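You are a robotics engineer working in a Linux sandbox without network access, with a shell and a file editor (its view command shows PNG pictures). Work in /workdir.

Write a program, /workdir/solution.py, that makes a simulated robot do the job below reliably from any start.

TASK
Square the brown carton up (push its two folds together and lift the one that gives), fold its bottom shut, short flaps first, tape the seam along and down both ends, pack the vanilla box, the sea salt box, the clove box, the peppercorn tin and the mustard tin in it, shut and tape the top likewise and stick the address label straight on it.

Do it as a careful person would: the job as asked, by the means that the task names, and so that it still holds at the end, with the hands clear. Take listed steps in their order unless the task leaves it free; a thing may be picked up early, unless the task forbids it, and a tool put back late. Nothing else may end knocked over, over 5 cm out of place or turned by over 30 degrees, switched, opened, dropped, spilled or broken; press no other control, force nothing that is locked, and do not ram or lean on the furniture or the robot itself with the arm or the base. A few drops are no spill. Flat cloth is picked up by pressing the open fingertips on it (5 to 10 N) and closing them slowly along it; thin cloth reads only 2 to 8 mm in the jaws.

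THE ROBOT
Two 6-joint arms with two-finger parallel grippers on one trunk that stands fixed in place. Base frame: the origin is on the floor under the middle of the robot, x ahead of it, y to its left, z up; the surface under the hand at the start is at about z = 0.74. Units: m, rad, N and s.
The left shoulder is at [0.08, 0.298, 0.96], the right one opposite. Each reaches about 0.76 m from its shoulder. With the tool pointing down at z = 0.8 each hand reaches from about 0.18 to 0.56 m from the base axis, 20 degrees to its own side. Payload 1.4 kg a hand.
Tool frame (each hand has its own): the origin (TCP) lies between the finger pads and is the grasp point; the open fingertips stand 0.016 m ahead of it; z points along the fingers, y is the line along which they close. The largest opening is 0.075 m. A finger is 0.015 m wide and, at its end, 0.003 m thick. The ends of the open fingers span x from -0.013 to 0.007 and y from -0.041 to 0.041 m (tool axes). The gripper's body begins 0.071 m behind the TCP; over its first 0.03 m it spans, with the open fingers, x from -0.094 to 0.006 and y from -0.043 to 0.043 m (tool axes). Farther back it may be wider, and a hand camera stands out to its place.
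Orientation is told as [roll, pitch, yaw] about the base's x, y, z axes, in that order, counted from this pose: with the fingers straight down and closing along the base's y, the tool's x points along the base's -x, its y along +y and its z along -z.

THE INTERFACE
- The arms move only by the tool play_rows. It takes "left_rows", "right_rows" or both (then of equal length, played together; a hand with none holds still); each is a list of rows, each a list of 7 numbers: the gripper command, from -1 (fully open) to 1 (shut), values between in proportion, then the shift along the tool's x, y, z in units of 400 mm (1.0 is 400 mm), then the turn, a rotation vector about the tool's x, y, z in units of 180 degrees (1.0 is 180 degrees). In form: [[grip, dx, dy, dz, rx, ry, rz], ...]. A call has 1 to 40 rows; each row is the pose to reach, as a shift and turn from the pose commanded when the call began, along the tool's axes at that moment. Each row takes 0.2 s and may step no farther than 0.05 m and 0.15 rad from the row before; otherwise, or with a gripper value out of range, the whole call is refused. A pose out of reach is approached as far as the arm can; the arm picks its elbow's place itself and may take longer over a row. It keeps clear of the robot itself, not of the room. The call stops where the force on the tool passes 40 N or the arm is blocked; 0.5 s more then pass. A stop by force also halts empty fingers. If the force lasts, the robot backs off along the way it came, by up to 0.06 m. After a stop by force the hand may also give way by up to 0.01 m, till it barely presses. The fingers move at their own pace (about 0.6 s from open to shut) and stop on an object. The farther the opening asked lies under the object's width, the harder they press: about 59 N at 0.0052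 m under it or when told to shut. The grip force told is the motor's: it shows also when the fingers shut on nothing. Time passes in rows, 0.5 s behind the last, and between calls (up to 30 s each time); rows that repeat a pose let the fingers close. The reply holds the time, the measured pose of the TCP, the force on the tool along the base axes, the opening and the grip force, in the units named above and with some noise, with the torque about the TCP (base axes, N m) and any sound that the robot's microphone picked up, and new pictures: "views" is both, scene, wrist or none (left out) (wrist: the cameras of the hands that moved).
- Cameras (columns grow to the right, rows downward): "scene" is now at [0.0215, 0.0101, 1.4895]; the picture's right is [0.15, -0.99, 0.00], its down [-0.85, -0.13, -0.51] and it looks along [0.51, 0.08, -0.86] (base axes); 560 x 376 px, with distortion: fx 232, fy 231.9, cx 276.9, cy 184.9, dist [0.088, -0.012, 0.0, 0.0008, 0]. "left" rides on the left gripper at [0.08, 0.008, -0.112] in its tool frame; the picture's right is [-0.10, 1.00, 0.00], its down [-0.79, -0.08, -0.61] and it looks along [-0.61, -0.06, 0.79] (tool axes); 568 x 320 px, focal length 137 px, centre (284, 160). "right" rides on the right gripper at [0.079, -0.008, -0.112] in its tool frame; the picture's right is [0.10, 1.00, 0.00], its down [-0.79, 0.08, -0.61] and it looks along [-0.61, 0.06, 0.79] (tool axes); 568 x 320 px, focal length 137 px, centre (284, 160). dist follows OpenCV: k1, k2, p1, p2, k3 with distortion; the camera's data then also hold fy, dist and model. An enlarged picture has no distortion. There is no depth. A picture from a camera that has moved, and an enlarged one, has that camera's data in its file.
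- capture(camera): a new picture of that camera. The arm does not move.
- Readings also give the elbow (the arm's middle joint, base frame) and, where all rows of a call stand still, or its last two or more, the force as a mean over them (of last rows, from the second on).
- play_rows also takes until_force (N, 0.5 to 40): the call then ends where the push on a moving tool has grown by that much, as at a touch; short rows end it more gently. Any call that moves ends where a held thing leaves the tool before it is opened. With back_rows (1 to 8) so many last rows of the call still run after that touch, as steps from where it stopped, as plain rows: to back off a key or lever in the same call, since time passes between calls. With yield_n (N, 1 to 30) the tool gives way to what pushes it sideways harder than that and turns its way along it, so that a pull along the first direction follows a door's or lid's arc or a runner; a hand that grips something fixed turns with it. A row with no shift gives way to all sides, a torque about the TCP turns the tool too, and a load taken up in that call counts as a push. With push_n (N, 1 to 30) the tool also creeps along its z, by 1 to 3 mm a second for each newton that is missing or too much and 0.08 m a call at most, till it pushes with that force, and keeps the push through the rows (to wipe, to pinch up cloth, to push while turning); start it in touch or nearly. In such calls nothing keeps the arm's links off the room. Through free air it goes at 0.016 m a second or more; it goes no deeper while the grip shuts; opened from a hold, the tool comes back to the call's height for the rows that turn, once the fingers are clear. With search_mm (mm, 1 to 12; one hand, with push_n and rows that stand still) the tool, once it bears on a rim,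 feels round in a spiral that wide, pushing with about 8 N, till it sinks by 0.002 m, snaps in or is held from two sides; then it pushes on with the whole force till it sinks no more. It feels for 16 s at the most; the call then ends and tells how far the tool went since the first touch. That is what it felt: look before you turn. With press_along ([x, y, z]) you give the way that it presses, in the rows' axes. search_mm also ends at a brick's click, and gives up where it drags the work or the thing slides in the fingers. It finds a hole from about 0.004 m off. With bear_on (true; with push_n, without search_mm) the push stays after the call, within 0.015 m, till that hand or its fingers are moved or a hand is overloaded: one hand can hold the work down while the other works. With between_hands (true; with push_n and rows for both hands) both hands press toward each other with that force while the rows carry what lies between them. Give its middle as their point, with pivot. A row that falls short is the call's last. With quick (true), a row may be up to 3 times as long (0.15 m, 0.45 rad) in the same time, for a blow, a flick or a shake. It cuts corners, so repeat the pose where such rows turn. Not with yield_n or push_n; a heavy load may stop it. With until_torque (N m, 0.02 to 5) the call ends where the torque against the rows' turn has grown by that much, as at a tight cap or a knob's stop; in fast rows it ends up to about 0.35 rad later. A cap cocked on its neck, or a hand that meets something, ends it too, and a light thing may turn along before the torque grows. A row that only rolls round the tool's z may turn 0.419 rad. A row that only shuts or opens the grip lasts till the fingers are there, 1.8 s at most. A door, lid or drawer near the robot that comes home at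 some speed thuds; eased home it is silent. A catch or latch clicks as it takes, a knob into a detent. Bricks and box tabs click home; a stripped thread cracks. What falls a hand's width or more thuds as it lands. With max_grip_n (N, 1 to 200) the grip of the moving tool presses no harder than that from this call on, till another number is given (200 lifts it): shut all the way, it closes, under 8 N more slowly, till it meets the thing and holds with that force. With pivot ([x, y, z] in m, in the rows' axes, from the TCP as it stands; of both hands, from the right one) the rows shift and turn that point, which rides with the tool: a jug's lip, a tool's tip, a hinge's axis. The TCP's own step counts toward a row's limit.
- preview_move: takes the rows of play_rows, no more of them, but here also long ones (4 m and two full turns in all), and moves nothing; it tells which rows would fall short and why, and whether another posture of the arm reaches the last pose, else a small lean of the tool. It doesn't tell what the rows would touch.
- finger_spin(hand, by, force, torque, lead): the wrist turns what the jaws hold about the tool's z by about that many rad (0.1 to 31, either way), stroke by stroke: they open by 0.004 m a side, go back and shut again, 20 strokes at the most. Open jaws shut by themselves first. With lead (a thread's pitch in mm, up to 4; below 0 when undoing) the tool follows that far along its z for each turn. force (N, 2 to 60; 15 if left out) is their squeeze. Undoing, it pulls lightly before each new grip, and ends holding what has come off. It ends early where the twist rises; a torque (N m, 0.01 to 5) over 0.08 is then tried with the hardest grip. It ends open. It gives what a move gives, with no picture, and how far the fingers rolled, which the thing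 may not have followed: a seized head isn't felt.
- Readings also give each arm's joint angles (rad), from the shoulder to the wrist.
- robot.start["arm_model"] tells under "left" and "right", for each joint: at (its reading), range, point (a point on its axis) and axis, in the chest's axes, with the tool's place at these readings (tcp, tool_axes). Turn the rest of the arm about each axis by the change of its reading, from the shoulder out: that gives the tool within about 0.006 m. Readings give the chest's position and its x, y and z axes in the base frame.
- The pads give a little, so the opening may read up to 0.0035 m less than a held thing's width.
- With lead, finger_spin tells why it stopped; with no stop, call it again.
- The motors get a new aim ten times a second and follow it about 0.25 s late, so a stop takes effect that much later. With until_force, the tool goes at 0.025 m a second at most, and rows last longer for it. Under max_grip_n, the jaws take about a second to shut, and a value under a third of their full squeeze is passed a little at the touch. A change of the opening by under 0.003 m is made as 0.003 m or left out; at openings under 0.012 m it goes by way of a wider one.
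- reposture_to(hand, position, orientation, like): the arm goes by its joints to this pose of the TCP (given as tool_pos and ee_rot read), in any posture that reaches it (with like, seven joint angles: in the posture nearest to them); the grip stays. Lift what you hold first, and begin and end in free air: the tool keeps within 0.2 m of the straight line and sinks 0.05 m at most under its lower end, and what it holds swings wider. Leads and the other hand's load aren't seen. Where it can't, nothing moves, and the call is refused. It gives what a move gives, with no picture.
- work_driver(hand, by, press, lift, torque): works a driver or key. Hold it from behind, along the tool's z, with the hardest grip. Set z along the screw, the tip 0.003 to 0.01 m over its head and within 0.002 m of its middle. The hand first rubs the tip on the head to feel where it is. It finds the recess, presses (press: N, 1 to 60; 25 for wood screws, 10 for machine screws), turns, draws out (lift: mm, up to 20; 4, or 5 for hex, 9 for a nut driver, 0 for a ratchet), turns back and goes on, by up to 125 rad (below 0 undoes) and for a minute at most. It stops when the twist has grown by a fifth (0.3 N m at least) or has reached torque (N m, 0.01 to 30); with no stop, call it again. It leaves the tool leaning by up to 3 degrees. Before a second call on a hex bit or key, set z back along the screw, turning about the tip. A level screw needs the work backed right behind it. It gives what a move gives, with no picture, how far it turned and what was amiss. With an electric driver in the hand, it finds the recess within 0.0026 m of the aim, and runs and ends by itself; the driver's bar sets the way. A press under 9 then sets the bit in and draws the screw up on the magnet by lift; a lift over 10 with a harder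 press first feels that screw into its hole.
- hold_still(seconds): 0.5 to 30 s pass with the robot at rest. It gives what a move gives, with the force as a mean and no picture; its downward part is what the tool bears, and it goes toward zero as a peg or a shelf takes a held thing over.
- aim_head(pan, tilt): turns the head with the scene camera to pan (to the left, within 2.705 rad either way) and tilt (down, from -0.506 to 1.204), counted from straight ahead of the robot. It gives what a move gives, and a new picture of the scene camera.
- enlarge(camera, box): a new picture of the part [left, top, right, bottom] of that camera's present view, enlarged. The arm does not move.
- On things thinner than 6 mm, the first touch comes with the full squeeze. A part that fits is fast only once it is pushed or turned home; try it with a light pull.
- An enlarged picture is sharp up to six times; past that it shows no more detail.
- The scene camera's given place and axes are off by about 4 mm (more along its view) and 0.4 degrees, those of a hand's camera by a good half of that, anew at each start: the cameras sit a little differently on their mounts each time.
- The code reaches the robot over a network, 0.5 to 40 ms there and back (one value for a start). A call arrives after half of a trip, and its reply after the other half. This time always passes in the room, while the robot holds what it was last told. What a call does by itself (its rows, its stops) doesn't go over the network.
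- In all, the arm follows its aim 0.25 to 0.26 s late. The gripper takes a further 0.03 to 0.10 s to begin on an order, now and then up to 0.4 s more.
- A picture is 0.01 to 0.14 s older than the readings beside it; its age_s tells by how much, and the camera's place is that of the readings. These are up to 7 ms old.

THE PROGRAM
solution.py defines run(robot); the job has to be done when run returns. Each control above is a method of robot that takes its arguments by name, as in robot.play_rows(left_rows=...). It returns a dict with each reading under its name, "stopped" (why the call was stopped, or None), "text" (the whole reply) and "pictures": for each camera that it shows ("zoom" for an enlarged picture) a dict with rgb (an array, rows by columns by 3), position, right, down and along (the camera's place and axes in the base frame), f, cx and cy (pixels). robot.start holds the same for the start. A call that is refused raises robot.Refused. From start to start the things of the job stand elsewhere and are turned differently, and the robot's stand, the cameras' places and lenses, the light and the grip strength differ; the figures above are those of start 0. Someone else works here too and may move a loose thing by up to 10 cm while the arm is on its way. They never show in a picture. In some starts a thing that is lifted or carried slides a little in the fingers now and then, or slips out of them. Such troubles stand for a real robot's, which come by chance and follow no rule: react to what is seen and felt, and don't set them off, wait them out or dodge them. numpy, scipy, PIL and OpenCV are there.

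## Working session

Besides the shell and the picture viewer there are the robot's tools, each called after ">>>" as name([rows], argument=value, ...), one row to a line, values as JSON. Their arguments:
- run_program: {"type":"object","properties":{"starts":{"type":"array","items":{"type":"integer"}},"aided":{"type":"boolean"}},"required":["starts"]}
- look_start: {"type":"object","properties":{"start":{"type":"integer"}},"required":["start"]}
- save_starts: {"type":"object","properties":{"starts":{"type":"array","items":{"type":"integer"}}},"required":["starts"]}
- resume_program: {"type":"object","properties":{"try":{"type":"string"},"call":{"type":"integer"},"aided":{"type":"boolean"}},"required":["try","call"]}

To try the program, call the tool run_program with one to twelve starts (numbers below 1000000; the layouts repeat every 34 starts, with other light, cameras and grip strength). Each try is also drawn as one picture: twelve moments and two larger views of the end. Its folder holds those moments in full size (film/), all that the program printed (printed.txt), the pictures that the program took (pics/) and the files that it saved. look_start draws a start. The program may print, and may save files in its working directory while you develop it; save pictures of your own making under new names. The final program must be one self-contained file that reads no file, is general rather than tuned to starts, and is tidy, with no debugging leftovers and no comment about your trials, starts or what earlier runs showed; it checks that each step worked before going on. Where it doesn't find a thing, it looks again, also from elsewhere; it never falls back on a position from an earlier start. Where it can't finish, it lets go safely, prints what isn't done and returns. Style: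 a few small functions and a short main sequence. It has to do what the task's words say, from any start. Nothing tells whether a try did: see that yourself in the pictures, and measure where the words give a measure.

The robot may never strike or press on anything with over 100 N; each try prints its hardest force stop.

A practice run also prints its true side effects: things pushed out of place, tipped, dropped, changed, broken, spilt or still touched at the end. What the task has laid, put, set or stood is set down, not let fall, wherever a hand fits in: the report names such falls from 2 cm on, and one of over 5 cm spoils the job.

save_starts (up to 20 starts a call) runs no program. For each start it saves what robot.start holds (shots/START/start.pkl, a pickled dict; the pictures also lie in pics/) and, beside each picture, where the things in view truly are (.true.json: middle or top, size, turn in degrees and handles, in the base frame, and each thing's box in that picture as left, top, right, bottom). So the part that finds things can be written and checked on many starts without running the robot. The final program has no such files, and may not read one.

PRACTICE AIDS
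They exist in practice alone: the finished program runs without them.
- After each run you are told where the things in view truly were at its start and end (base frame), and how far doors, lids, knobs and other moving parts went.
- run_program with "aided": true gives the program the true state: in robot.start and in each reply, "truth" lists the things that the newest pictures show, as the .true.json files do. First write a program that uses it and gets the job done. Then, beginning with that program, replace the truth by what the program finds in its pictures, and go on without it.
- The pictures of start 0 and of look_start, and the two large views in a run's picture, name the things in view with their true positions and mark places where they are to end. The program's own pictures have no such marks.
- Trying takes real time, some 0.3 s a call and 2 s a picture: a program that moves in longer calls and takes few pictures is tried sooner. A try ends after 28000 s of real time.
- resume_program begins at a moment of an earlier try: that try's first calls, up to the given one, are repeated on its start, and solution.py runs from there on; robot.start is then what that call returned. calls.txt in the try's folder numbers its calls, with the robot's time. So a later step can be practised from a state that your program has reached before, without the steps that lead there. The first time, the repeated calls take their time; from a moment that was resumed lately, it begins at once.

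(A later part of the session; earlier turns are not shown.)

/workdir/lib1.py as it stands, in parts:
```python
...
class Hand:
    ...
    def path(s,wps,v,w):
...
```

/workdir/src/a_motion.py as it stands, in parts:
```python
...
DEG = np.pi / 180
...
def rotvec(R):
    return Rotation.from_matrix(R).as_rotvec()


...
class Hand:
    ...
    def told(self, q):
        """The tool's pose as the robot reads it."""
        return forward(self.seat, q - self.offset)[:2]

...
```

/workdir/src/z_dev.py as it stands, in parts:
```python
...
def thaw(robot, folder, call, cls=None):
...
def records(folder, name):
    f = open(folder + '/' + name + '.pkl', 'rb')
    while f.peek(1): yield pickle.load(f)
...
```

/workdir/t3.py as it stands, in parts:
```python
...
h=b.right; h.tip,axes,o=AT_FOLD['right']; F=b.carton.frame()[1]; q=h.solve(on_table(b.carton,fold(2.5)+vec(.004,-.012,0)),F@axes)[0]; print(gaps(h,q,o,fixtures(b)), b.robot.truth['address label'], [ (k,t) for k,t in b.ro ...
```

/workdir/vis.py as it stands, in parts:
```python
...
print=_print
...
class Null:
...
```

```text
truly, at the end (base frame, m): brown carton middle [0.512, 0.065, 0.792], turned -9.0 degrees; vanilla box middle [0.474, 0.038, 0.76], turned 171.0 degrees; brown carton inside top [0.5, -0.011, 0.748], turned -9.0 degrees; sea salt box middle [0.443, -0.022, 0.767], turned 170.0 degrees; clove box middle [0.574, 0.015, 0.765], turned -11.0 degrees; peppercorn tin middle [0.566, -0.054, 0.767], turned -61.0 degrees; mustard tin middle [0.51, -0.028, 0.765], turned 94.0 degrees; address label middle [0.513, -0.04, 0.845], turned -99.0 degrees; red tape gun middle [0.483, -0.46, 0.769], turned -7.0 degrees; brown carton back top flap middle [0.5, -0.05, 0.843], turned to 90.0 degrees (shut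 90.0, open 0.0); brown carton back wall middle [0.494, -0.087, 0.792], turned to 92.4 degrees (shut 90.0, open 0.0); label feeder middle [0.594, -0.313, 0.777], turned -100.0 degrees; brown carton left top flap middle [0.436, 0.001, 0.839], turned to 89.7 degrees (shut 90.0, open 0.0); brown carton front top flap middle [0.506, 0.027, 0.843], turned to 89.7 degrees (shut 90.0, open 0.0); brown carton left wall middle [0.398, 0.006, 0.792], turned to 87.6 degrees (shut 90.0, open 0.0); brown carton right top flap middle [0.571, -0.023, 0.839], turned to 89.7 degrees (shut 90.0, open 0.0)
truly, parts that move: brown carton left bottom flap turns from 90 (shut) to 0 (open) degrees: 0 at the start, 0 to 152.9 on the way, 89.7 at the end; brown carton front bottom flap turns from 90 (shut) to 0 (open) degrees: 0 at the start, 0 to 90.4 on the way, 90 at the end; brown carton left wall turns from 90 (shut) to 0 (open) degrees: 2 at the start, 2 to 135 on the way, 87.6 at the end; brown carton back bottom flap turns from 90 (shut) to 0 (open) degrees: 0 at the start, 0 to 90.4 on the way, 90 at the end; brown carton back wall turns from 90 (shut) to 0 (open) degrees: 178 at the start, 45 to 178 on the way, 92.4 at the end; brown carton left top flap turns from 90 (shut) to 0 (open) degrees: 0 at the start, -52.4 to 132 on the way, 89.7 at the end; brown carton front top flap turns from 90 (shut) to 0 (open) degrees: 0 at the start, 0 to 90.3 on the way, 89.7 at the end; brown carton back top flap turns from 90 (shut) to 0 (open) degrees: 0 at the start, -7.4 to 90.3 on the way, 90 at the end
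#421 1026s Trying again: a long flap did not close
#554 1279s END cpu 112 TRUE[ 0.5   -0.011  0.792] y80.9 up+z tilt0 sh92.4 bot ?,?,?,? top 90,90,90,90

start 184: the program ran to its end; ended at 1312 s after 541 calls; force stops 0; side effects: none; picture: runs/068_start184/film.png
truly, at the start (base frame, m): vanilla box middle [0.56, 0.339, 0.753], turned -176.0 degrees; brown carton inside top [0.469, -0.086, 0.818], turned -112.0 degrees; sea salt box middle [0.665, 0.082, 0.76], turned -106.0 degrees; clove box middle [0.439, 0.135, 0.758], turned 160.0 degrees; peppercorn tin middle [0.697, 0.178, 0.76], turned -156.0 degrees; mustard tin middle [0.541, 0.097, 0.76], turned 50.0 degrees; address label middle [0.6, -0.414, 0.815], turned -77.0 degrees; brown carton left bottom flap middle [0.443, -0.043, 0.748], turned to 0.0 degrees (shut 90.0, open 0.0); brown carton back bottom flap middle [0.372, -0.208, 0.751], turned to 0.0 degrees (shut 90.0, open 0.0); brown carton front bottom flap middle [0.428, -0.069, 0.742], turned to 0.0 degrees (shut 90.0, open 0.0); brown carton back wall middle [0.454, -0.241, 0.751], turned to 178.0 degrees (shut 90.0, open 0.0); red tape gun middle [0.545, -0.562, 0.769], turned 6.0 degrees; brown carton left wall middle [0.522, -0.074, 0.748], turned to 2.0 degrees (shut 90.0, open 0.0); brown carton back top flap middle [0.537, -0.275, 0.751], turned to 0.0 degrees (shut 90.0, open 0.0); label feeder middle [0.625, -0.408, 0.777], turned -77.0 degrees
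truly, at the end (base frame, m): brown carton middle [0.516, 0.071, 0.792], turned -9.0 degrees; vanilla box middle [0.476, 0.043, 0.76], turned 171.0 degrees; brown carton inside top [0.503, -0.005, 0.748], turned -9.0 degrees; sea salt box middle [0.435, -0.019, 0.767], turned -14.0 degrees; clove box middle [0.578, 0.02, 0.765], turned 171.0 degrees; peppercorn tin middle [0.568, -0.048, 0.767], turned -160.0 degrees; mustard tin middle [0.51, -0.024, 0.765], turned 64.0 degrees; address label middle [0.515, -0.034, 0.845], turned -99.0 degrees; brown carton back top flap middle [0.502, -0.044, 0.843], turned to 90.1 degrees (shut 90.0, open 0.0); brown carton left top flap middle [0.438, 0.006, 0.839], turned to 89.8 degrees (shut 90.0, open 0.0); brown carton back wall middle [0.496, -0.082, 0.792], turned to 91.9 degrees (shut 90.0, open 0.0); brown carton front top flap middle [0.51, 0.033, 0.843], turned to 90.1 degrees (shut 90.0, open 0.0); brown carton left wall middle [0.4, 0.011, 0.792], turned to 88.1 degrees (shut 90.0, open 0.0); label feeder middle [0.625, -0.408, 0.777], turned -77.0 degrees; red tape gun middle [0.542, -0.56, 0.769], turned 6.0 degrees
truly, parts that move: brown carton left bottom flap turns from 90 (shut) to 0 (open) degrees: 0 at the start, 0 to 153.1 on the way, 89.7 at the end; brown carton back bottom flap turns from 90 (shut) to 0 (open) degrees: 0 at the start, 0 to 90.4 on the way, 90 at the end; brown carton front bottom flap turns from 90 (shut) to 0 (open) degrees: 0 at the start, 0 to 90.4 on the way, 90 at the end; brown carton back wall turns from 90 (shut) to 0 (open) degrees: 178 at the start, 45 to 178 on the way, 91.9 at the end; brown carton left wall turns from 90 (shut) to 0 (open) degrees: 2 at the start, 2 to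 135 on the way, 88.1 at the end; brown carton back top flap turns from 90 (shut) to 0 (open) degrees: 0 at the start, -7.6 to 90.3 on the way, 90.1 at the end; brown carton left top flap turns from 90 (shut) to 0 (open) degrees: 0 at the start, -47.9 to 131.9 on the way, 89.8 at the end; brown carton front top flap turns from 90 (shut) to 0 (open) degrees: 0 at the start, -0.3 to 90.3 on the way, 90.1 at the end
#348 894s Trying again: the mustard tin is not where it was
#541 1312s END cpu 126 TRUE[ 0.504 -0.005  0.792] y80.9 up+z tilt0 sh91.9 bot ?,?,?,? top 90,90,90,?
```

```bash
cd /workdir && cp -r src old/src_068 && sed -n '/tape_seam/,$p' runs/068_start193/log.txt | cut -c1-220 | head -50; grep -A30 '^#21[0-9]' runs/068_start193/moves.txt | cut -c1-200 | head -40
```

```text
 #179 498s tape_seam
  #179 498s carry_gun tape gun [ 0.46 -0.52 40.  ]
   #179 498s take_gun . 0.07
    #182 502s sight True tape(-8,3,1) met0.73
    #185 508s end take_gun TRUE[0.498 0.015 0.866] y61.6 up-z tilt0 sh92.1 bot 53,93,53,? top ?,-0,?,?
   #185 508s lay_gun [ 0.46 -0.52 40.  ] 0.07
    #189 515s end lay_gun TRUE[0.498 0.015 0.866] y61.6 up-z tilt0 sh92.1 bot 53,93,53,? top ?,-0,?,?
   #190 515s sight True tape(-8,-1,0) met0.64
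   #190 515s end carry_gun TRUE[0.498 0.015 0.866] y61.6 up-z tilt0 sh92.1 bot 53,93,53,? top ?,-0,?,?
  #192 518s carton [ 0.493  0.016 61.661] sh88.2 high [54. 90. 56. 88.] met0.90  TRUE[0.498 0.015 0.866] y61.6 up-z tilt0 sh92.1 bot 53,93,53,? top 2,-0,?,?
  #192 518s carton [ 0.493  0.015 61.706] sh88.1 high [ 0. 91.  0. 88.] met0.69  TRUE[0.498 0.015 0.866] y61.6 up-z tilt0 sh92.1 bot 53,93,53,? top 2,-0,?,?
  #192 518s carton [ 0.493  0.016 61.682] sh88.2 high [29. 91.  0. 88.] met0.79  TRUE[0.498 0.015 0.866] y61.6 up-z tilt0 sh92.1 bot 53,93,53,? top 2,-0,?,?
  #192 518s carton [ 0.493  0.016 61.682] sh88.2 high [29. 91. 15. 88.] met0.82  TRUE[0.498 0.015 0.866] y61.6 up-z tilt0 sh92.1 bot 53,93,53,? top 2,-0,?,?
  #192 518s carton [ 0.493  0.016 61.669] sh88.2 high [54. 91.  0. 88.] met0.77  TRUE[0.498 0.015 0.866] y61.6 up-z tilt0 sh92.1 bot 53,93,53,? top 2,-0,?,?
  #192 518s carton [ 0.493  0.016 61.669] sh88.2 high [54. 91. 25. 88.] met0.83  TRUE[0.498 0.015 0.866] y61.6 up-z tilt0 sh92.1 bot 53,93,53,? top 2,-0,?,?
  #192 518s carton [ 0.493  0.016 61.661] sh88.2 high [54. 90. 55. 88.] met0.90  TRUE[0.498 0.015 0.866] y61.6 up-z tilt0 sh92.1 bot 53,93,53,? top 2,-0,?,?
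  #192 518s steer [ 0.49   0.015 62.   ]
   #193 518s carton [ 0.493  0.016 61.658] sh88.2 high [54. 90. 56. 88.] met0.91  TRUE[0.498 0.015 0.866] y61.6 up-z tilt0 sh92.1 bot 53,93,53,? top 2,-0,?,?
   #193 518s end steer TRUE[0.498 0.015 0.866] y61.6 up-z tilt0 sh92.1 bot 53,93,53,? top 2,-0,?,?
  #193 518s hold_flaps 0 0.06 . 0.05 12
   #196 525s end hold_flaps TRUE[0.498 0.016 0.866] y61.8 up-z tilt0 sh92.1 bot 90,93,90,93 top 2,-0,?,?
  #196 525s start_strip tape gun
   #196 525s carry_gun tape gun [ 0.46 -0.52 40.  ]
    #196 525s end carry_gun TRUE[0.498 0.016 0.866] y61.8 up-z tilt0 sh92.1 bot 90,93,90,93 top 2,-0,?,?
   #196 525s take_gun . 0.12
    #199 531s sight True tape(-9,0,1) met0.78
    #202 535s see_hold True [-1.132 -0.147  0.941] [ 0. -0.  0.]
    #203 537s end take_gun TRUE[0.498 0.016 0.866] y61.7 up-z tilt0 sh92.1 bot 90,93,90,93 top ?,-0,?,?
   #207 547s see_hold True [-2.942  1.787  0.945] [0.    0.906 0.   ]
   #208 548s STOP stopped in row 3 (right hand): the arm was blocked; the commanded pose is now the measured one
   #212 557s heard: rip, rip
   #214 558s heard: rip
   #215 560s heard: rip
   #216 563s heard: rip
   #216 563s end start_strip TRUE[0.505 0.011 0.866] y61.9 up-z tilt0 sh91.4 bot 90,93,90,93 top ?,-0,?,?
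  #217 565s hold_flaps 0.053 0.03 . 0.02 14
   #220 572s heard: rip
   #220 572s end hold_flaps TRUE[0.505 0.011 0.866] y62.0 up-z tilt0 sh91.4 bot 90,93,90,93 top ?,?,0,?
  #220 572s finish_strip
   #221 578s heard: rip, rip
   #224 581s heard: rip
   #225 582s heard: rip
   #227 584s heard: snap
   #228 587s STOP stopped in row 8 (right hand): the arm was blocked; the commanded pose is now the measured one
   #229 588s STOP stopped in row 2 (right hand): the arm was blocked; the commanded pose is now the measured one
   #230 590s STOP stopped in row 2 (right hand): the arm was blocked; the commanded pose is now the measured one
   #231 591s STOP stopped in row 2 (right hand): the arm was blocked; the commanded pose is now the measured one
   #231 591s FAILED finish_strip stopped in row 2 (right hand): the arm was blocked; the commanded pose is now the measured one
   #231 591s end finish_strip TRUE[0.506 0.011 0.866] y62.1 up-z tilt0 sh91.4 bot 90,93,90,93 top ?,?,1,?
  #231 591s FAILED tape_seam stopped in row 2 (right hand): the arm was blocked; the commanded pose is now the measured one
#210 550s 2 rows L[0.439 0.044 0.915] e[ -5   2 -13] w50 R[ 0.599 -0.051  0.937] e[-1  1 10] w22 F[ 2  0 11] F[-4 -1 -6] TRUE[0.505 0.011 0.867] y61.6 up-z tilt1 sh91.4 bot 90,93,90,93 top ?,-0,?,?
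#211 553s 11 rows L[0.439 0.044 0.915] e[ -5   2 -13] w50 R[ 0.607 -0.042  0.879] e[8 0 7] w22 F[ 1 -1 12] F[ 7  1 -3] TRUE[0.505 0.011 0.867] y61.6 up-z tilt1 sh91.4 bot 90,93,90,93 top ?,-0,?,?
#212 557s 15 rows L[0.44  0.043 0.915] e[ -4   1 -13] w50 R[ 0.599 -0.039  0.909] e[0 2 1] w22 F[ 0  1 15] F[ 7 -1 -6] TRUE[0.504 0.011 0.867] y61.9 up-z tilt0 sh91.4 bot 90,93,90,93 top ?,-0,?,?
#213 558s 2 rows L[0.44  0.043 0.915] e[ -4   1 -13] w50 R[ 0.599 -0.04   0.92 ] e[0 2 3] w22 F[-1  0 14] F[ 4 -2 -6] TRUE[0.504 0.011 0.867] y61.9 up-z tilt0 sh91.4 bot 90,93,90,93 top ?,-0,?,?
#214 558s 1 rows L[0.441 0.043 0.915] e[ -3   1 -13] w50 R[ 0.596 -0.034  0.931] e[-3  7  7] w22 F[-1  1 14] F[ 4 -1 -4] TRUE[0.505 0.011 0.866] y61.9 up-z tilt0 sh91.4 bot 90,93,90,93 top ?,-0,?,?
#215 560s 8 rows L[0.44  0.043 0.915] e[ -4   1 -13] w50 R[ 0.561 -0.019  0.934] e[-11   9   2] w22 F[ 0  1 10] F[-1  0 -3] TRUE[0.505 0.011 0.866] y61.9 up-z tilt0 sh91.4 bot 90,93,90,93 top ?,-0,?,?
#216 563s 10 rows L[0.44  0.043 0.915] e[ -4   1 -13] w50 R[0.512 0.003 0.93 ] e[ 2 -3 -2] w22 F[ 1  0 11] F[4 0 2] TRUE[0.505 0.011 0.866] y61.9 up-z tilt0 sh91.4 bot 90,93,90,93 top ?,-0,?,?
#217 565s 8 rows L[0.417 0.056 0.942] e[-5  2 -8] w50 R[0.512 0.003 0.93 ] e[ 1 -3 -2] w22 F[ 4 -3  1] F[4 0 3] TRUE[0.505 0.011 0.866] y62.0 up-z tilt0 sh91.4 bot 90,93,90,93 top ?,-0,?,?
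#218 568s 14 rows L[0.487 0.082 0.935] e[ -5   5 -11] w20 R[0.512 0.003 0.93 ] e[ 1 -3 -2] w22 F[0 1 1] F[4 0 3] TRUE[0.505 0.011 0.866] y62.0 up-z tilt0 sh91.4 bot 90,93,90,93 top ?,?,0,?
#219 569s 2 rows L[0.49  0.077 0.942] e[-2  1 -4] w20 R[0.512 0.003 0.93 ] e[ 1 -3 -2] w22 F[5 1 0] F[4 0 1] TRUE[0.505 0.011 0.866] y62.0 up-z tilt0 sh91.4 bot 90,93,90,93 top ?,?,0,?
#220 572s 8 rows L[0.492 0.077 0.916] e[ 0  1 -6] w20 R[0.511 0.003 0.93 ] e[ 1 -3 -2] w22 F[ 2  0 15] F[3 0 3] TRUE[0.505 0.011 0.866] y62.0 up-z tilt0 sh91.4 bot 90,93,90,93 top ?,?,0,?
#221 578s 28 rows L[0.492 0.077 0.916] e[ 0  1 -6] w20 R[0.372 0.081 0.905] e[-5  4  6] w22 F[ 1  0 16] F[ 0 -2 -2] TRUE[0.505 0.011 0.866] y62.0 up-z tilt0 sh91.4 bot 90,93,90,93 top ?,?,0,?
#222 578s 1 rows L[0.492 0.077 0.916] e[ 0  1 -6] w20 R[0.372 0.08  0.906] e[-5  3  6] w22 F[ 1  0 14] F[ 1 -1 -4] TRUE[0.505 0.011 0.866] y62.0 up-z tilt0 sh91.4 bot 90,93,90,93 top ?,?,0,?
#223 579s 2 rows L[0.492 0.077 0.916] e[ 0  1 -6] w20 R[0.379 0.073 0.898] e[ 1 -4 -1] w22 F[ 1  0 14] F[-1 -4 -4] TRUE[0.505 0.011 0.866] y62.0 up-z tilt0 sh91.4 bot 90,93,90,93 top ?,?,0,?
#224 581s 5 rows L[0.483 0.079 0.914] e[-8  3 -8] w20 R[0.399 0.054 0.903] e[ 12 -18   4] w22 F[ 1  0 19] F[-5  3 -5] TRUE[0.506 0.011 0.866] y62.1 up-z tilt0 sh91.4 bot 90,93,90,93 top ?,?,0,?
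#225 582s 4 rows L[0.483 0.079 0.914] e[-8  2 -8] w20 R[0.396 0.051 0.865] e[  9 -22  -2] w22 F[ 0 -2 19] F[-6  3 -1] TRUE[0.506 0.011 0.866] y62.1 up-z tilt0 sh91.4 bot 90,93,90,93 top ?,?,0,?
#226 583s 3 rows L[0.483 0.079 0.914] e[-8  2 -8] w20 R[0.395 0.048 0.86 ] e[  9 -25  -8] w22 F[ 0 -2 18] F[-8  1 -6] TRUE[0.506 0.011 0.866] y62.1 up-z tilt0 sh91.4 bot 90,93,90,93 top ?,?,0,?
#227 584s 2 rows L[0.483 0.079 0.914] e[-8  3 -8] w20 R[0.397 0.049 0.86 ] e[ 10 -24  -8] w22 F[ 1 -2 19] F[-8  3 -7] TRUE[0.506 0.011 0.866] y62.1 up-z tilt0 sh91.4 bot 90,93,90,93 top ?,?,0,?
#250 623s 2 rows L[0.505 0.08  0.921] e[1 1 0] w20 R[0.287 0.01  0.779] e[16 19 15] w22 F[2 0 0] F[ 0 -1 -7] TRUE[0.506 0.011 0.866] y62.1 up-z tilt0 sh91.4 bot 90,93,90,93 top ?,?,1,?
#250 623s 2 rows L[0.505 0.08  0.921] e[1 1 0] w20 R[0.287 0.01  0.779] e[16 19 15] w22 F[2 0 0] F[ 0 -1 -7] TRUE[0.506 0.011 0.866] y62.1 up-z tilt0 sh91.4 bot 90,93,90,93 top ?,?,1,?
#250 623s 7 rows L[0.505 0.08  0.921] e[1 1 0] w20 R[0.287 0.01  0.779] e[16 19 15] w22 F[2 0 0] F[ 0 -1 -7] TRUE[0.506 0.011 0.866] y62.1 up-z tilt0 sh91.4 bot 90,93,90,93 top ?,?,1,?
#252 632s 37 rows L[0.505 0.08  0.921] e[1 1 0] w20 R[ 0.477 -0.506  0.818] e[18 16 -2] w22 F[-3  0  0] F[ 0 -1 -2] TRUE[0.508 0.012 0.866] y61.7 up-z tilt0 sh91.4 bot 90,93,90,93 top ?,?,1,?
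#253 632s 2 rows L[0.505 0.08  0.921] e[1 1 0] w20 R[ 0.456 -0.519  0.816] e[-3  3 -4] w22 F[-1 -1  2] F[ 2 -2 -6] TRUE[0.508 0.012 0.866] y61.7 up-z tilt0 sh91.4 bot 90,93,90,93 top ?,?,1,?
#254 634s 5 rows L[0.505 0.08  0.921] e[1 1 0] w20 R[ 0.458 -0.522  0.747] e[-1  0  1] w22 F[0 0 1] F[-1  1 -2] TRUE[0.508 0.012 0.866] y61.7 up-z tilt0 sh91.4 bot 90,93,90,93 top ?,?,1,?
#255 637s 11 rows L[0.505 0.08  0.921] e[1 1 0] w20 R[ 0.453 -0.518  0.813] e[-6  4 -7] w60 F[0 0 0] F[-1  0 -2] TRUE[0.508 0.012 0.866] y61.7 up-z tilt0 sh91.4 bot 90,93,90,93 top ?,?,1,?
#256 638s 1 rows L[0.505 0.081 0.921] e[0 1 0] w20 R[ 0.448 -0.518  0.81 ] e[-5  1 -4] w60 F[-4 -2  1] F[-3  4  0] TRUE[0.508 0.012 0.866] y61.7 up-z tilt0 sh91.4 bot 90,93,90,93 top ?,?,1,?
#257 638s 1 rows L[0.506 0.094 0.93 ] e[ 1  2 -3] w20 R[ 0.448 -0.517  0.81 ] e[-5  1 -4] w60 F[3 1 1] F[-1  1  1] TRUE[0.508 0.012 0.866] y61.7 up-z tilt0 sh91.4 bot 90,93,90,93 top ?,?,1,?
#258 639s 1 rows L[0.506 0.094 0.93 ] e[ 1  2 -3] w20 R[ 0.449 -0.529  0.822] e[-4  1 -3] w60 F[ 0  0 -1] F[-3  5 -1] TRUE[0.508 0.012 0.866] y61.7 up-z tilt0 sh91.4 bot 90,93,90,93 top ?,?,1,?
#259 642s 13 rows L[0.321 0.311 1.043] e[1 1 3] w20 R[ 0.449 -0.529  0.823] e[-4  1 -3] w60 F[1 0 1] F[-2  4  0] TRUE[0.508 0.012 0.866] y61.7 up-z tilt0 sh91.4 bot 90,93,90,? top ?,-0,?,?
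#260 648s 24 rows L[0.321 0.311 1.043] e[1 1 3] w20 R[ 0.32  -0.309  1.041] e[0 1 1] w60 F[2 0 1] F[1 0 1] TRUE[0.508 0.012 0.866] y61.7 up-z tilt0 sh91.4 bot 90,93,90,? top 1,-0,?,?
```

```bash
cd /workdir && grep -E '^#(208|227|228|229|230|231|232|236|248|249|250) ' runs/068_start193/replies.txt | sed 's/left_tool_pos.*right_tool_pos/.. R/' | cut -c1-620; ls runs/068_start193/ runs/068_start193/film; grep -E '^#22[5-9] |^#23[0-2] ' runs/068_start193/calls.txt | cut -c1-200; head -c 600 runs/068_start193/calls.txt
```

```text
#208 play_rows clock: 548.2 | .. R: [0.6333, -0.0565, 1.1423] | right_ee_rot: [-0.438, -1.445, 1.49] | right_wrist_force: [-1.2, 0.3, -1.8] | right_mean force: [8.11, 2.18, -1.03] | right_torque: [0.05, -0.03, -0.01] | right_width: 0.0217 | right_finger_force: 53.6 | right_joint angles: [0.211, 0.661, 0.0, 0.955, 0.122, 0.74, -0.178] | right_elbow: [0.2379, -0.262, 1.168] | right joints allow a turn about the tool's z of: [2.094, -1.745] | chest position: [0.0002, -0.0, 0.9599] | chest axes: [[1.0, 0.0, 0.0], [0.0, 1.0, 0.0], [0.0, 0.0, 1.0]] | head pan, tilt: [-0.002, 1.0] | stops so far: 1 | stopped in row 3 (r
#227 play_rows clock: 584.2 | .. R: [0.3007, 0.1176, 1.058] | right_ee_rot: [-1.506, -0.871, 2.466] | right_wrist_force: [-7.8, 3.4, -6.9] | right_torque: [0.57, 0.99, -0.25] | right_width: 0.0217 | right_finger_force: 53.9 | right_joint angles: [1.189, 0.037, 0.0, 2.279, -0.702, 1.813, -0.688] | right_elbow: [0.071, -0.272, 1.2241] | right joints allow a turn about the tool's z of: [2.793, -1.222] | chest position: [-0.0002, -0.0, 0.9599] | chest axes: [[1.0, 0.0, 0.0004], [0.0, 1.0, 0.0], [-0.0004, 0.0, 1.0]] | head pan, tilt: [-0.002, 1.0] | heard: snap | stops so far: 1
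#228 play_rows clock: 586.9 | .. R: [0.2874, 0.1249, 1.0606] | right_ee_rot: [-1.318, -1.049, 2.349] | right_wrist_force: [-0.7, -0.5, -2.0] | right_torque: [0.15, 0.18, 0.03] | right_width: 0.0217 | right_finger_force: 54.0 | right_joint angles: [1.185, -0.005, 0.0, 2.203, -0.501, 1.756, -0.483] | right_elbow: [0.0669, -0.2832, 1.2239] | left joints allow a turn about the tool's z of: [0.698, -3.491] | right joints allow a turn about the tool's z of: [2.443, -1.396] | chest position: [0.0002, -0.0, 0.9599] | chest axes: [[1.0, 0.0, 0.0], [0.0, 1.0, 0.0], [0.0, 0.0, 1.0]] | head pan, tilt: [-0.002, 1.0] | stops s
#229 play_rows clock: 588.3 | .. R: [0.2864, 0.1235, 1.0545] | right_ee_rot: [-1.29, -1.049, 2.325] | right_wrist_force: [0.1, 0.6, -2.4] | right_torque: [0.13, 0.18, 0.01] | right_width: 0.0217 | right_finger_force: 53.4 | right_joint angles: [1.185, -0.003, 0.0, 2.213, -0.497, 1.752, -0.478] | right_elbow: [0.0671, -0.2819, 1.2241] | left joints allow a turn about the tool's z of: [0.698, -3.491] | right joints allow a turn about the tool's z of: [2.443, -1.396] | chest position: [0.0002, -0.0, 0.9599] | chest axes: [[1.0, 0.0, 0.0], [0.0, 1.0, 0.0], [0.0, 0.0, 1.0]] | head pan, tilt: [-0.002, 1.0] | stops so f
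#230 play_rows clock: 589.7 | .. R: [0.2853, 0.1213, 1.0505] | right_ee_rot: [-1.267, -1.052, 2.307] | right_wrist_force: [-0.5, 0.4, -2.1] | right_torque: [0.15, 0.11, 0.02] | right_width: 0.0217 | right_finger_force: 53.8 | right_joint angles: [1.183, -0.009, 0.0, 2.225, -0.494, 1.749, -0.471] | right_elbow: [0.0668, -0.2841, 1.224] | left joints allow a turn about the tool's z of: [0.698, -3.316] | right joints allow a turn about the tool's z of: [2.443, -1.396] | chest position: [0.0002, -0.0, 0.9599] | chest axes: [[1.0, 0.0, 0.0], [0.0, 1.0, 0.0], [0.0, 0.0, 1.0]] | head pan, tilt: [-0.002, 1.0] | stops so 
#231 play_rows clock: 591.1 | .. R: [0.2836, 0.1193, 1.0452] | right_ee_rot: [-1.235, -1.054, 2.283] | right_wrist_force: [-0.2, 0.8, -1.8] | right_torque: [0.19, 0.13, -0.01] | right_width: 0.0217 | right_finger_force: 54.3 | right_joint angles: [1.182, -0.012, 0.0, 2.236, -0.489, 1.744, -0.463] | right_elbow: [0.066, -0.2842, 1.224] | left joints allow a turn about the tool's z of: [0.698, -3.316] | right joints allow a turn about the tool's z of: [2.443, -1.571] | chest position: [0.0002, -0.0, 0.9599] | chest axes: [[1.0, 0.0, 0.0], [0.0, 1.0, 0.0], [0.0, 0.0, 1.0]] | head pan, tilt: [-0.002, 1.0] | stops so 
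#232 play_rows clock: 593.5 | .. R: [0.2831, 0.1178, 1.0421] | right_ee_rot: [-1.222, -1.061, 2.274] | right_wrist_force: [-0.3, 0.8, -1.8] | right_mean force: [0.25, 0.29, -5.81] | right_torque: [0.17, 0.12, -0.01] | right_width: 0.0217 | right_finger_force: 54.2 | right_joint angles: [1.178, -0.014, 0.0, 2.246, -0.49, 1.737, -0.456] | right_elbow: [0.0661, -0.285, 1.2241] | right joints allow a turn about the tool's z of: [2.443, -1.571] | chest position: [0.0002, -0.0, 0.9599] | chest axes: [[1.0, 0.0, 0.0], [0.0, 1.0, 0.0], [0.0, 0.0, 1.0]] | head pan, tilt: [-0.002, 1.0] | stops so far: 6 | stopped in row 7 
#236 play_rows clock: 600.3 | .. R: [0.2797, 0.111, 1.0269] | right_ee_rot: [-1.129, -1.068, 2.198] | right_wrist_force: [-0.4, 0.9, -2.1] | right_mean force: [-0.04, 0.52, -6.58] | right_torque: [0.17, 0.15, 0.0] | right_width: 0.0217 | right_finger_force: 54.6 | right_joint angles: [1.173, -0.021, 0.0, 2.279, -0.476, 1.721, -0.429] | right_elbow: [0.0659, -0.2869, 1.2239] | right joints allow a turn about the tool's z of: [2.443, -1.571] | chest position: [0.0002, -0.0, 0.9599] | chest axes: [[1.0, 0.0, 0.0], [0.0, 1.0, 0.0], [0.0, 0.0, 1.0]] | head pan, tilt: [-0.002, 1.0] | stops so far: 10 | stopped in row 7
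#248 play_rows clock: 620.5 | .. R: [0.2613, 0.0867, 0.9771] | right_ee_rot: [-0.787, -1.052, 1.93] | right_wrist_force: [-0.4, -0.7, -2.1] | right_mean force: [-0.06, 0.46, -6.02] | right_torque: [0.19, 0.1, -0.01] | right_width: 0.0217 | right_finger_force: 54.0 | right_joint angles: [1.155, -0.051, 0.0, 2.377, -0.398, 1.648, -0.354] | right_elbow: [0.063, -0.2941, 1.2239] | right joints allow a turn about the tool's z of: [2.443, -1.571] | chest position: [0.0002, -0.0, 0.9599] | chest axes: [[1.0, 0.0, 0.0], [0.0, 1.0, 0.0], [0.0, 0.0, 1.0]] | head pan, tilt: [-0.002, 1.0] | stops so far: 22 | stopped in row 
#249 play_rows clock: 622.0 | .. R: [0.2594, 0.0848, 0.9725] | right_ee_rot: [-0.757, -1.051, 1.904] | right_wrist_force: [-1.3, -0.7, -2.6] | right_torque: [0.17, 0.1, 0.0] | right_width: 0.0217 | right_finger_force: 54.1 | right_joint angles: [1.155, -0.051, 0.0, 2.386, -0.393, 1.646, -0.346] | right_elbow: [0.063, -0.2941, 1.2239] | left joints allow a turn about the tool's z of: [0.873, -3.316] | right joints allow a turn about the tool's z of: [2.443, -1.571] | chest position: [0.0002, -0.0, 0.9599] | chest axes: [[1.0, 0.0, 0.0], [0.0, 1.0, 0.0], [0.0, 0.0, 1.0]] | head pan, tilt: [-0.002, 1.0] | stops so f
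#250 play_rows clock: 623.0 | .. R: [0.2654, 0.0913, 0.9926] | right_ee_rot: [-0.902, -1.087, 2.03] | right_wrist_force: [0.1, -0.7, -7.1] | right_torque: [0.15, 0.16, 0.02] | right_width: 0.0217 | right_finger_force: 54.0 | right_joint angles: [1.154, -0.059, 0.0, 2.379, -0.456, 1.651, -0.367] | right_elbow: [0.062, -0.296, 1.2241] | left joints allow a turn about the tool's z of: [0.873, -3.316] | right joints allow a turn about the tool's z of: [2.443, -1.571] | chest position: [0.0002, -0.0, 0.9599] | chest axes: [[1.0, 0.0, 0.0], [0.0, 1.0, 0.0], [0.0, 0.0, 1.0]] | head pan, tilt: [-0.002, 1.0] | stops so fa
runs/068_start193/:
calls.txt
cartons.pkl
film
film.png
fixed.pkl
log.txt
moves.txt
pics
printed.txt
replies.txt
solution.py
states.pkl
views.pkl

runs/068_start193/film:
00_0s.png
01_21s.png
02_54s.png
03_79s.png
04_129s.png
05_161s.png
06_205s.png
07_246s.png
08_366s.png
09_442s.png
10_578s.png
11_648s.png
1 2.4 s play_rows
2 4.9 s play_rows
3 6.0 s aim_head
4 11.7 s enlarge
5 11.7 s enlarge
6 13.9 s enlarge
7 15.5 s enlarge
8 16.6 s enlarge
9 16.6 s enlarge
10 16.6 s enlarge
11 21.0 s play_rows
12 21.0 s capture
13 25.7 s play_rows
14 25.8 s capture
15 29.1 s play_rows
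16 29.1 s capture
17 32.6 s play_rows
18 32.6 s capture
19 38.4 s play_rows
20 38.4 s capture
21 41.8 s play_rows
22 41.8 s capture
23 46.6 s play_rows
24 48.9 s play_rows
25 54.4 s play_rows
26 55.3 s play_rows
27 55.4 s capture
28 58.9 s play_rows
29 58.9 s capture
30 62.7 s play_rows
31 62.7 s capture
32 66.5 s play_rows
33 66
```

View /workdir/runs/068_start193/film.png

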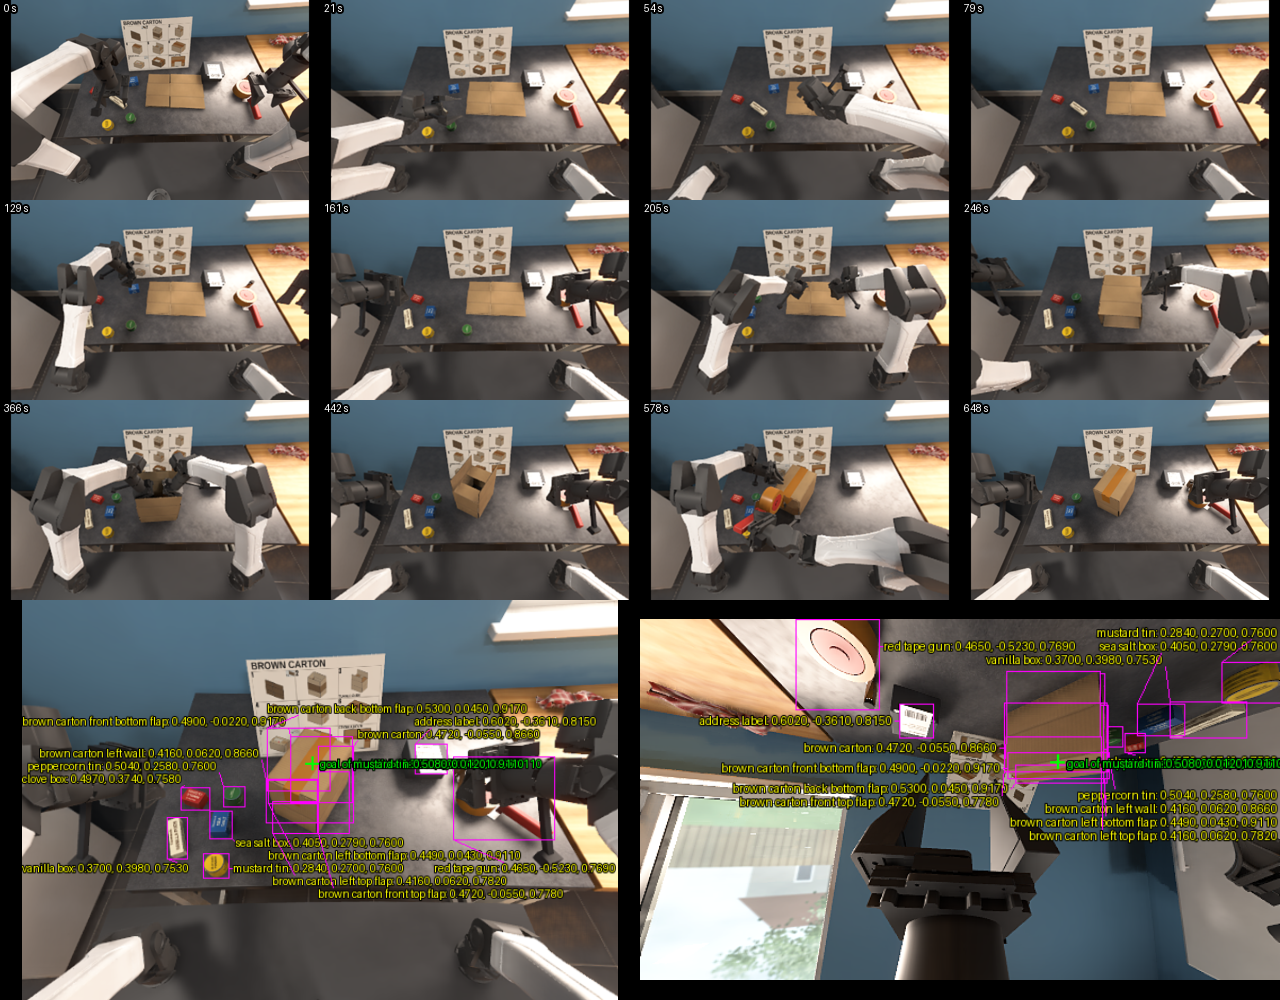

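```bash
cd /workdir && cat src/b_space.py
```

```text
# ---------------------------------------------------------------- shapes and clearance

LENGTH, WIDTH, HEIGHT, FLAP, BOARD = 0.21, 0.15, 0.101, 0.075, 0.0035


def block(centre, R, size):
    """A box as one row of numbers: centre, half sizes and axes."""
    return np.concatenate([centre, np.divide(size, 2), np.ravel(R)])


TRUNK = [block(vec(0, 0, 0.7), np.eye(3), (0.355, 0.915, 0.405)), block(vec(-0.005, 0, 1.25), np.eye(3), (0.1, 0.1, 0.7)),
         *(block(vec(0.07, y, 0.94), np.eye(3), (0.13, 0.14, 0.13)) for y in (-0.3, 0.3))]
MOTOR = np.array([[-0.035, 0, 0, 0.032]] + [[*rx(angle) @ vec(-0.059, 0.021, 0), 0.012] for angle in range(0, 360, 45)])


def hand_spheres(opening, sign):
    """Spheres (x, y, z, radius) that outline a hand, in its tool frame."""
    spheres = []
    for z in np.arange(0.014, -0.07, -0.012):
        back = np.interp(z, [-0.071, -0.05, -0.02, 0.016], [-0.094, -0.065, -0.035, -0.013])
        thick = np.interp(z, [-0.06, -0.004, 0.016], [0.024, 0.006, 0.003])
        for x in np.linspace(back + 0.002, 0.005, int((0.007 - back) / 0.022) + 2):
            for y in {0.002, max(0.002, thick - 0.002)} if x > 0 or x < back + 0.003 else {thick / 2}:
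                spheres += [(x, side * (opening / 2 + y), z, 0.002) for side in (1, -1)]
    spheres += [(x, y, -0.082, 0.012) for x in np.linspace(-0.083, -0.005, 5) for y in np.linspace(-0.032, 0.032, 4)]
    spheres += [(-0.044, 0, z, 0.031) for z in (-0.105, -0.125, -0.145)] + [(-0.044, 0, -0.17, 0.038)]
    spheres += [(x, 0.006 * sign, -0.115, 0.009) for x in np.arange(-0.005, 0.07, 0.015)]
    return np.array(spheres + [(0.08, 0.008 * sign, -0.112, 0.018)])


def arm_spheres(hand, q, opening):
    """Centres (..., n, 3) and radii of the spheres that outline the forearm, the wrist with its motor, the hand and its load."""
    p, R, joints, axes = forward(hand.base, q)
    own = np.vstack([hand_spheres(opening, hand.sign), hand.load])
    elbow, wrist, knuckle = joints[..., 2:3, :], joints[..., 3:4, :], joints[..., 4:5, :]
    motor = knuckle + MOTOR[:, :3] @ np.stack([axes[..., 4, :], axes[..., 3, :], np.cross(axes[..., 4, :], axes[..., 3, :])], -2)
    links = [elbow + np.linspace(0, 1, 7)[:, None] * (wrist - elbow), (wrist + knuckle) / 2, motor]
    centres = np.concatenate(links + [p[..., None, :] + own[:, :3] @ np.swapaxes(R, -1, -2)], -2)
    return centres, np.concatenate([np.full(8, 0.042), MOTOR[:, 3], own[:, 3]])


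def distance(points, box):
    """Signed distance of points from a box."""
    d = np.abs((points - box[:3]) @ box[6:].reshape(3, 3)) - box[3:6]
    return np.linalg.norm(np.maximum(d, 0), axis=-1) + np.minimum(d.max(-1), 0)


def gaps(hand, q, opening, boxes, spare=0.0):
    """The gap between the arm and each box; what lies within spare of the tip is left out."""
    centres, radii = arm_spheres(hand, q, opening)
    if spare:
        tip = hand.pose(q)[0][..., None, :]
        reach = np.linalg.norm(centres - tip, axis=-1).reshape(-1, len(radii))[0]
        centres, radii = centres[..., reach > spare, :], radii[reach > spare]
    return np.stack([(distance(centres, box) - radii).min(-1) for box in boxes], -1)


def clearance(hand, q, opening, boxes, spare=0.0):
    """The least gap to the boxes; the trunk's boxes have their margin built in, so its gap counts for more."""
    room = gaps(hand, q, opening, [*TRUNK, *boxes], spare)
    return np.minimum(3 * room[..., :len(TRUNK)].min(-1) + 0.006, room[..., len(TRUNK):].min(-1))


def rate(hand, places, axes, opening, boxes, spare=0.0):
    """How good some paths (path, step) of the tip are, by their room and reach. Under zero they are too tight."""
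    q, margin = hand.solve(places, axes)
    margin = margin.min(-1)
    score, fit = np.full(len(q), -99.0), margin > 0.01
    if fit.any():
        room = clearance(hand, q[fit], opening, boxes, spare).min(-1)
        score[fit] = 100 * np.minimum(room, 0.02) + 200 * np.minimum(room - 0.004, 0) + 6 * np.minimum(margin[fit], 0.25)
    return score


def suited(hand, points, opening, boxes, swings, leans, middle=None):
    """Waypoints with the tool swung and leaned by as little as leaves it room and reach and, if it can, keeps it to its own side of a middle y."""
    g = grid(swings, leans)
    axes = rz(g[:, :1]) @ np.array([point['R'] for point in points]) @ ry(-g[:, 1:])
    rated = lambda boxes: rate(hand, np.array([point['p'] for point in points]), axes, opening, boxes, 0.03)
    score = rated(boxes)
    if middle is not None:
        score = np.minimum(score - 2, 0) + rated(boxes + [block(vec(0.45, middle - 0.15 * hand.sign, 1.04), np.eye(3), (1, 0.33, 0.6))])
    return [dict(point, R=R) for point, R in zip(points, axes[(score - ((g / 20) ** 2).sum(1)).argmax()])]


def carton_panels(centre, R, shear=90, low=(0, 0, 0, 0), high=(0, 0, 0, 0)):
    """Walls and flaps of the carton. Its axes run along the length, across and up; the walls
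    come in the order -y, +x, +y, -x, and the flaps' angles count inward from straight."""
    side = WIDTH * vec(np.cos(shear * DEG), np.sin(shear * DEG), 0)
    corners = np.array([0 * X, LENGTH * X, LENGTH * X + side, side]) - (LENGTH * X + WIDTH * Y) / 2
    panels = []
    for i in range(4):
        a, b = corners[i], corners[(i + 1) % 4]
        run, span = unit(b - a), np.linalg.norm(b - a)
        inward = np.cross(Z, run)
        middle = (a + b) / 2 - inward * BOARD / 2
        panels.append(block(centre + R @ middle, R @ np.column_stack([run, inward, Z]), (span, BOARD, HEIGHT)))
        for up, angle in ((-1, low[i]), (1, high[i])):
            out = up * Z * np.cos(angle * DEG) + inward * np.sin(angle * DEG)
            at = middle + up * Z * (HEIGHT / 2 - BOARD * (i % 2)) + out * FLAP / 2
            panels.append(block(centre + R @ at, R @ np.column_stack([run, np.cross(out, run), out]), (span - 0.006, BOARD, FLAP)))
    return panels


def route(hand, target, boxes, opening):
    """Joint angles to pass through on a short, free way to the target."""
    def squeeze(path):
        q = np.vstack([np.linspace(a, b, int(np.abs(b - a).max() / 0.05) + 2) for a, b in zip(path, path[1:])])
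        rough = (wanted - gaps(hand, q[2::4], opening, boxes)).max(initial=-1)
        return rough if rough > best[0] else (wanted - gaps(hand, q, opening, boxes)).max()

    def backed(q):
        p, R = hand.pose(q)
        shifts = np.array([up * Z - back * R[:, 2] for up in (0, 0.04, 0.08, 0.14) for back in (0, 0.04, 0.09)])
        vias, margin = hand.solve(p + shifts, R)
        return vias[margin > -0.02]

    start = hand.goal
    least = gaps(hand, np.array([start, target]), opening, boxes).min(0)
    wanted = np.minimum(0.025, least - 0.25 * np.abs(least) - 0.002)
    chance, best = np.random.default_rng(0), (0.008, None)
    ends = [(a, b) for a in [start, *backed(start)] for b in [target, *backed(target)]]
    for spread in (0, 0.15, 0.3, 0.5):
        vias = np.mean(ends, 1) + spread * (chance.normal(size=(len(ends), 6)) - vec(0, 1, 0, 0, 0, 0))
        paths = [np.array([start, a, np.clip(via, LOW + 0.05, HIGH - 0.05), b, target]) for (a, b), via in zip(ends, vias)]
        for path in sorted(paths, key=lambda path: np.linalg.norm(np.diff(path, axis=0), axis=1).sum()):
            if best[0] > 0:
                best = min(best, (squeeze(path), path), key=lambda tried: tried[0])
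    if best[1] is None:
        raise Failed('the %s hand finds no free way' % hand.side)
    return [b for a, b in zip(best[1], best[1][1:]) if np.abs(b - a).max() > 1e-4] or [target]


def arm_boxes(hand):
    """A few boxes round an arm, for the other arm to keep away from."""
    p, R, joints, axes = forward(hand.base, hand.goal)
    boxes = [block(p + R @ vec(-0.044, 0, -0.125), R, (0.13, 0.12, 0.19)), block(p + R @ vec(-0.015, 0, -0.015), R, (0.05, hand.opening + 0.03, 0.06)),
             block(p + R @ vec(0.04, 0, -0.112), R, (0.11, 0.04, 0.04)), block(joints[4] - 0.04 * axes[4], R, (0.07, 0.06, 0.06))]
    boxes += [block(s[:3] @ R.T + p, R, 2 * s[3] * np.ones(3)) for s in hand.load]
    return boxes + [block(joints[2] + t * (joints[3] - joints[2]), np.eye(3), (0.1, 0.1, 0.1)) for t in np.linspace(0, 1, 4)]
```

```bash
cd /workdir && grep -E '^#20[0-9] ' runs/068_start193/moves.txt | cut -c1-150; grep -E '^#(20[3-8]|228|229) ' runs/068_start193/replies.txt | sed 's/.*head pan, tilt//' | cut -c1-400; grep -c "arm was blocked" runs/06[4-8]*/log.txt | grep -v ':0'; cat > /tmp/blk.py <<'E'
import sys; sys.path.insert(0,'/workdir')
from vis import *
import glob
for f in sorted(glob.glob('/workdir/runs/068_start*')):
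    for n,name,s in records(f,'states'):
        if name in ('finish_strip',) or (name=='lay_gun'):
            b=thaw(Null(),f,s); h=b.right
            if not h.mass: continue
            (p0,R0),(p1,R1)=h.told(h.q),h.told(h.command)
            print(f[-3:],n,name,'dev %.0fmm %.2frad'%(np.linalg.norm(p1-p0)*1e3,np.linalg.norm(rotvec(R1@R0.T))),'bias',(h.bias/DEG).round(1),'off',(h.offset/DEG).round(1)) if name=='finish_strip' or f[-3:]=='193' else 0
E
python /tmp/blk.py
```

```text
#200 533s 5 rows L[0.436 0.048 0.916] e[-4  4 -6] w50 R[ 0.46  -0.524  0.74 ] e[ 1 -2  0] w60 F[ 0  0 13] F[0 0 2] TRUE[0.498 0.016 0.866] y61.8 up-z 
#201 535s 5 rows L[0.436 0.048 0.916] e[-4  3 -6] w50 R[ 0.46  -0.524  0.74 ] e[ 1 -2  0] w22 F[ 1  0 13] F[ 0 -1  3] TRUE[0.498 0.016 0.866] y61.8 up
#203 537s 9 rows L[0.436 0.048 0.916] e[-4  4 -6] w50 R[ 0.46  -0.521  0.857] e[ 1  1 -3] w22 F[ 0  0 13] F[-2  4 -6] TRUE[0.498 0.016 0.866] y61.7 up
#205 545s 34 rows L[0.436 0.047 0.916] e[-4  3 -6] w50 R[ 0.613 -0.041  0.992] e[ 1  7 13] w22 F[ 1  0 13] F[6 0 1] TRUE[0.498 0.016 0.866] y61.7 up-z
#206 547s 4 rows L[0.436 0.047 0.915] e[-5  3 -6] w50 R[ 0.617 -0.049  0.964] e[1 2 4] w22 F[ 0 -1 13] F[-6 -1 -7] TRUE[0.498 0.016 0.866] y61.7 up-z 
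#209 549s 3 rows L[0.439 0.044 0.915] e[ -5   2 -13] w50 R[ 0.617 -0.044  0.948] e[18  9 21] w22 F[ 2  1 11] F[12  2  0] TRUE[0.504 0.011 0.867] y61.6
#209 549s 3 rows L[0.439 0.044 0.915] e[ -5   2 -13] w50 R[ 0.617 -0.044  0.948] e[18  9 21] w22 F[ 2  1 11] F[12  2  0] TRUE[0.504 0.011 0.867] y61.6
: [-0.002, 1.0]
: [-0.002, 1.0]
: [-0.002, 1.0]
: [-0.002, 1.0]
#207 capture taken
: [-0.002, 1.0] | stops so far: 1 | stopped in row 3 (right hand): the arm was blocked; the commanded pose is now the measured one
: [-0.002, 1.0] | stops so far: 2 | stopped in row 8 (right hand): the arm was blocked; the commanded pose is now the measured one
: [-0.002, 1.0] | stops so far: 3 | stopped in row 2 (right hand): the arm was blocked; the commanded pose is now the measured one
runs/067_start159/log.txt:12
runs/068_start193/log.txt:35
146 234 finish_strip dev 14mm 0.04rad bias [ 0.  0.  0.  0. -0. -0.] off [ 0.4 -0.2 -0.7  0.4  0.9 -1.6]
146 275 finish_strip dev 15mm 0.04rad bias [ 0.  0. -0.  0.  0. -0.] off [ 0.4 -0.2 -0.7  0.4  0.9 -1.6]
146 316 finish_strip dev 14mm 0.04rad bias [ 0.  0. -0.  0.  0. -0.] off [ 0.4 -0.2 -0.7  0.4  0.9 -1.6]
146 370 finish_strip dev 14mm 0.04rad bias [ 0.  0. -0.  0. -0. -0.] off [ 0.4 -0.2 -0.7  0.4  0.9 -1.6]
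146 420 finish_strip dev 13mm 0.04rad bias [ 0.  0. -0.  0. -0. -0.] off [ 0.4 -0.2 -0.7  0.4  0.9 -1.6]
149 265 finish_strip dev 6mm 0.02rad bias [ 0.3 -0.4  0.2  0.   0.4 -0.4] off [-0.3 -0.1 -0.7  1.9 -0.4 -3.3]
170 242 finish_strip dev 11mm 0.04rad bias [-0.5 -0.1  0.5 -0.5 -0.3  0.3] off [-0.3  1.2 -0.5  2.1 -0.9 -0.5]
170 508 finish_strip dev 11mm 0.04rad bias [ 0.  0.  0. -0. -0. -0.] off [-0.3  1.2 -0.5  2.1 -0.9 -0.5]
171 225 finish_strip dev 8mm 0.02rad bias [ 0.3 -0.4  0.3 -0.1  0.2 -0.1] off [ 0.6 -0.2  0.3  1.7  0.7 -4.6]
171 488 finish_strip dev 17mm 0.05rad bias [ 0.1  0.4  0.3  0.6  0.  -0.1] off [ 0.6 -0.2  0.3  1.7  0.7 -4.6]
175 253 finish_strip dev 11mm 0.03rad bias [ 0. -0. -0.  0. -0. -0.] off [-0.6  0.5 -0.   1.9 -1.  -0.5]
175 547 finish_strip dev 21mm 0.07rad bias [-0.   0.2  0.9 -0.1  0.   0.8] off [-0.6  0.5 -0.   1.9 -1.  -0.5]
179 227 finish_strip dev 9mm 0.03rad bias [-0. -0.  0. -0. -0.  0.] off [ 0.4  0.1  0.2  0.3  1.2 -0.4]
179 484 finish_strip dev 11mm 0.03rad bias [ 0.  0.  0.  0. -0.  0.] off [ 0.4  0.1  0.2  0.3  1.2 -0.4]
184 208 finish_strip dev 12mm 0.03rad bias [ 0.2 -0.5  1.  -0.3  0.1  0.2] off [-0.3 -0.2  0.2  0.8 -1.   3.4]
184 477 finish_strip dev 22mm 0.06rad bias [ 0.1  0.5  0.9 -0.1  0.3  0.3] off [-0.3 -0.2  0.2  0.8 -1.   3.4]
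189 229 finish_strip dev 11mm 0.04rad bias [ 0.  0. -0.  0.  0. -0.] off [-0.5  0.7 -1.7  1.4 -1.3 -0.9]
189 491 finish_strip dev 19mm 0.05rad bias [ 0.2 -0.1  0.7  0.8  0.2 -0.6] off [-0.5  0.7 -1.7  1.4 -1.3 -0.9]
192 206 finish_strip dev 10mm 0.03rad bias [-0.  0. -0.  0. -0.  0.] off [-0.4  0.8 -1.5  1.7 -2.  -2.6]
192 541 finish_strip dev 20mm 0.05rad bias [ 0.3  0.4  0.4  0.4 -0.   0. ] off [-0.4  0.8 -1.5  1.7 -2.  -2.6]
193 185 lay_gun dev 34mm 0.10rad bias [ 0.5 -0.  -0.6  0.7  0.1  0. ] off [-0.3 -0.2  1.1  4.3 -0.9 -0. ]
193 220 finish_strip dev 10mm 0.02rad bias [ 0.  0. -0.  0.  0. -0.] off [-0.3 -0.2  1.1  4.3 -0.9 -0. ]
193 250 lay_gun dev 23mm 0.06rad bias [-0.  0. -0.  0.  0.  0.] off [-0.3 -0.2  1.1  4.3 -0.9 -0. ]
199 196 finish_strip dev 12mm 0.04rad bias [ 0.3  0.2 -0.5  0.7  0.  -0. ] off [ 0.9  0.8 -0.8 -3.6  0.4  3.4]
199 487 finish_strip dev 10mm 0.03rad bias [-0.  0.  0. -0. -0.  0.] off [ 0.9  0.8 -0.8 -3.6  0.4  3.4]
```

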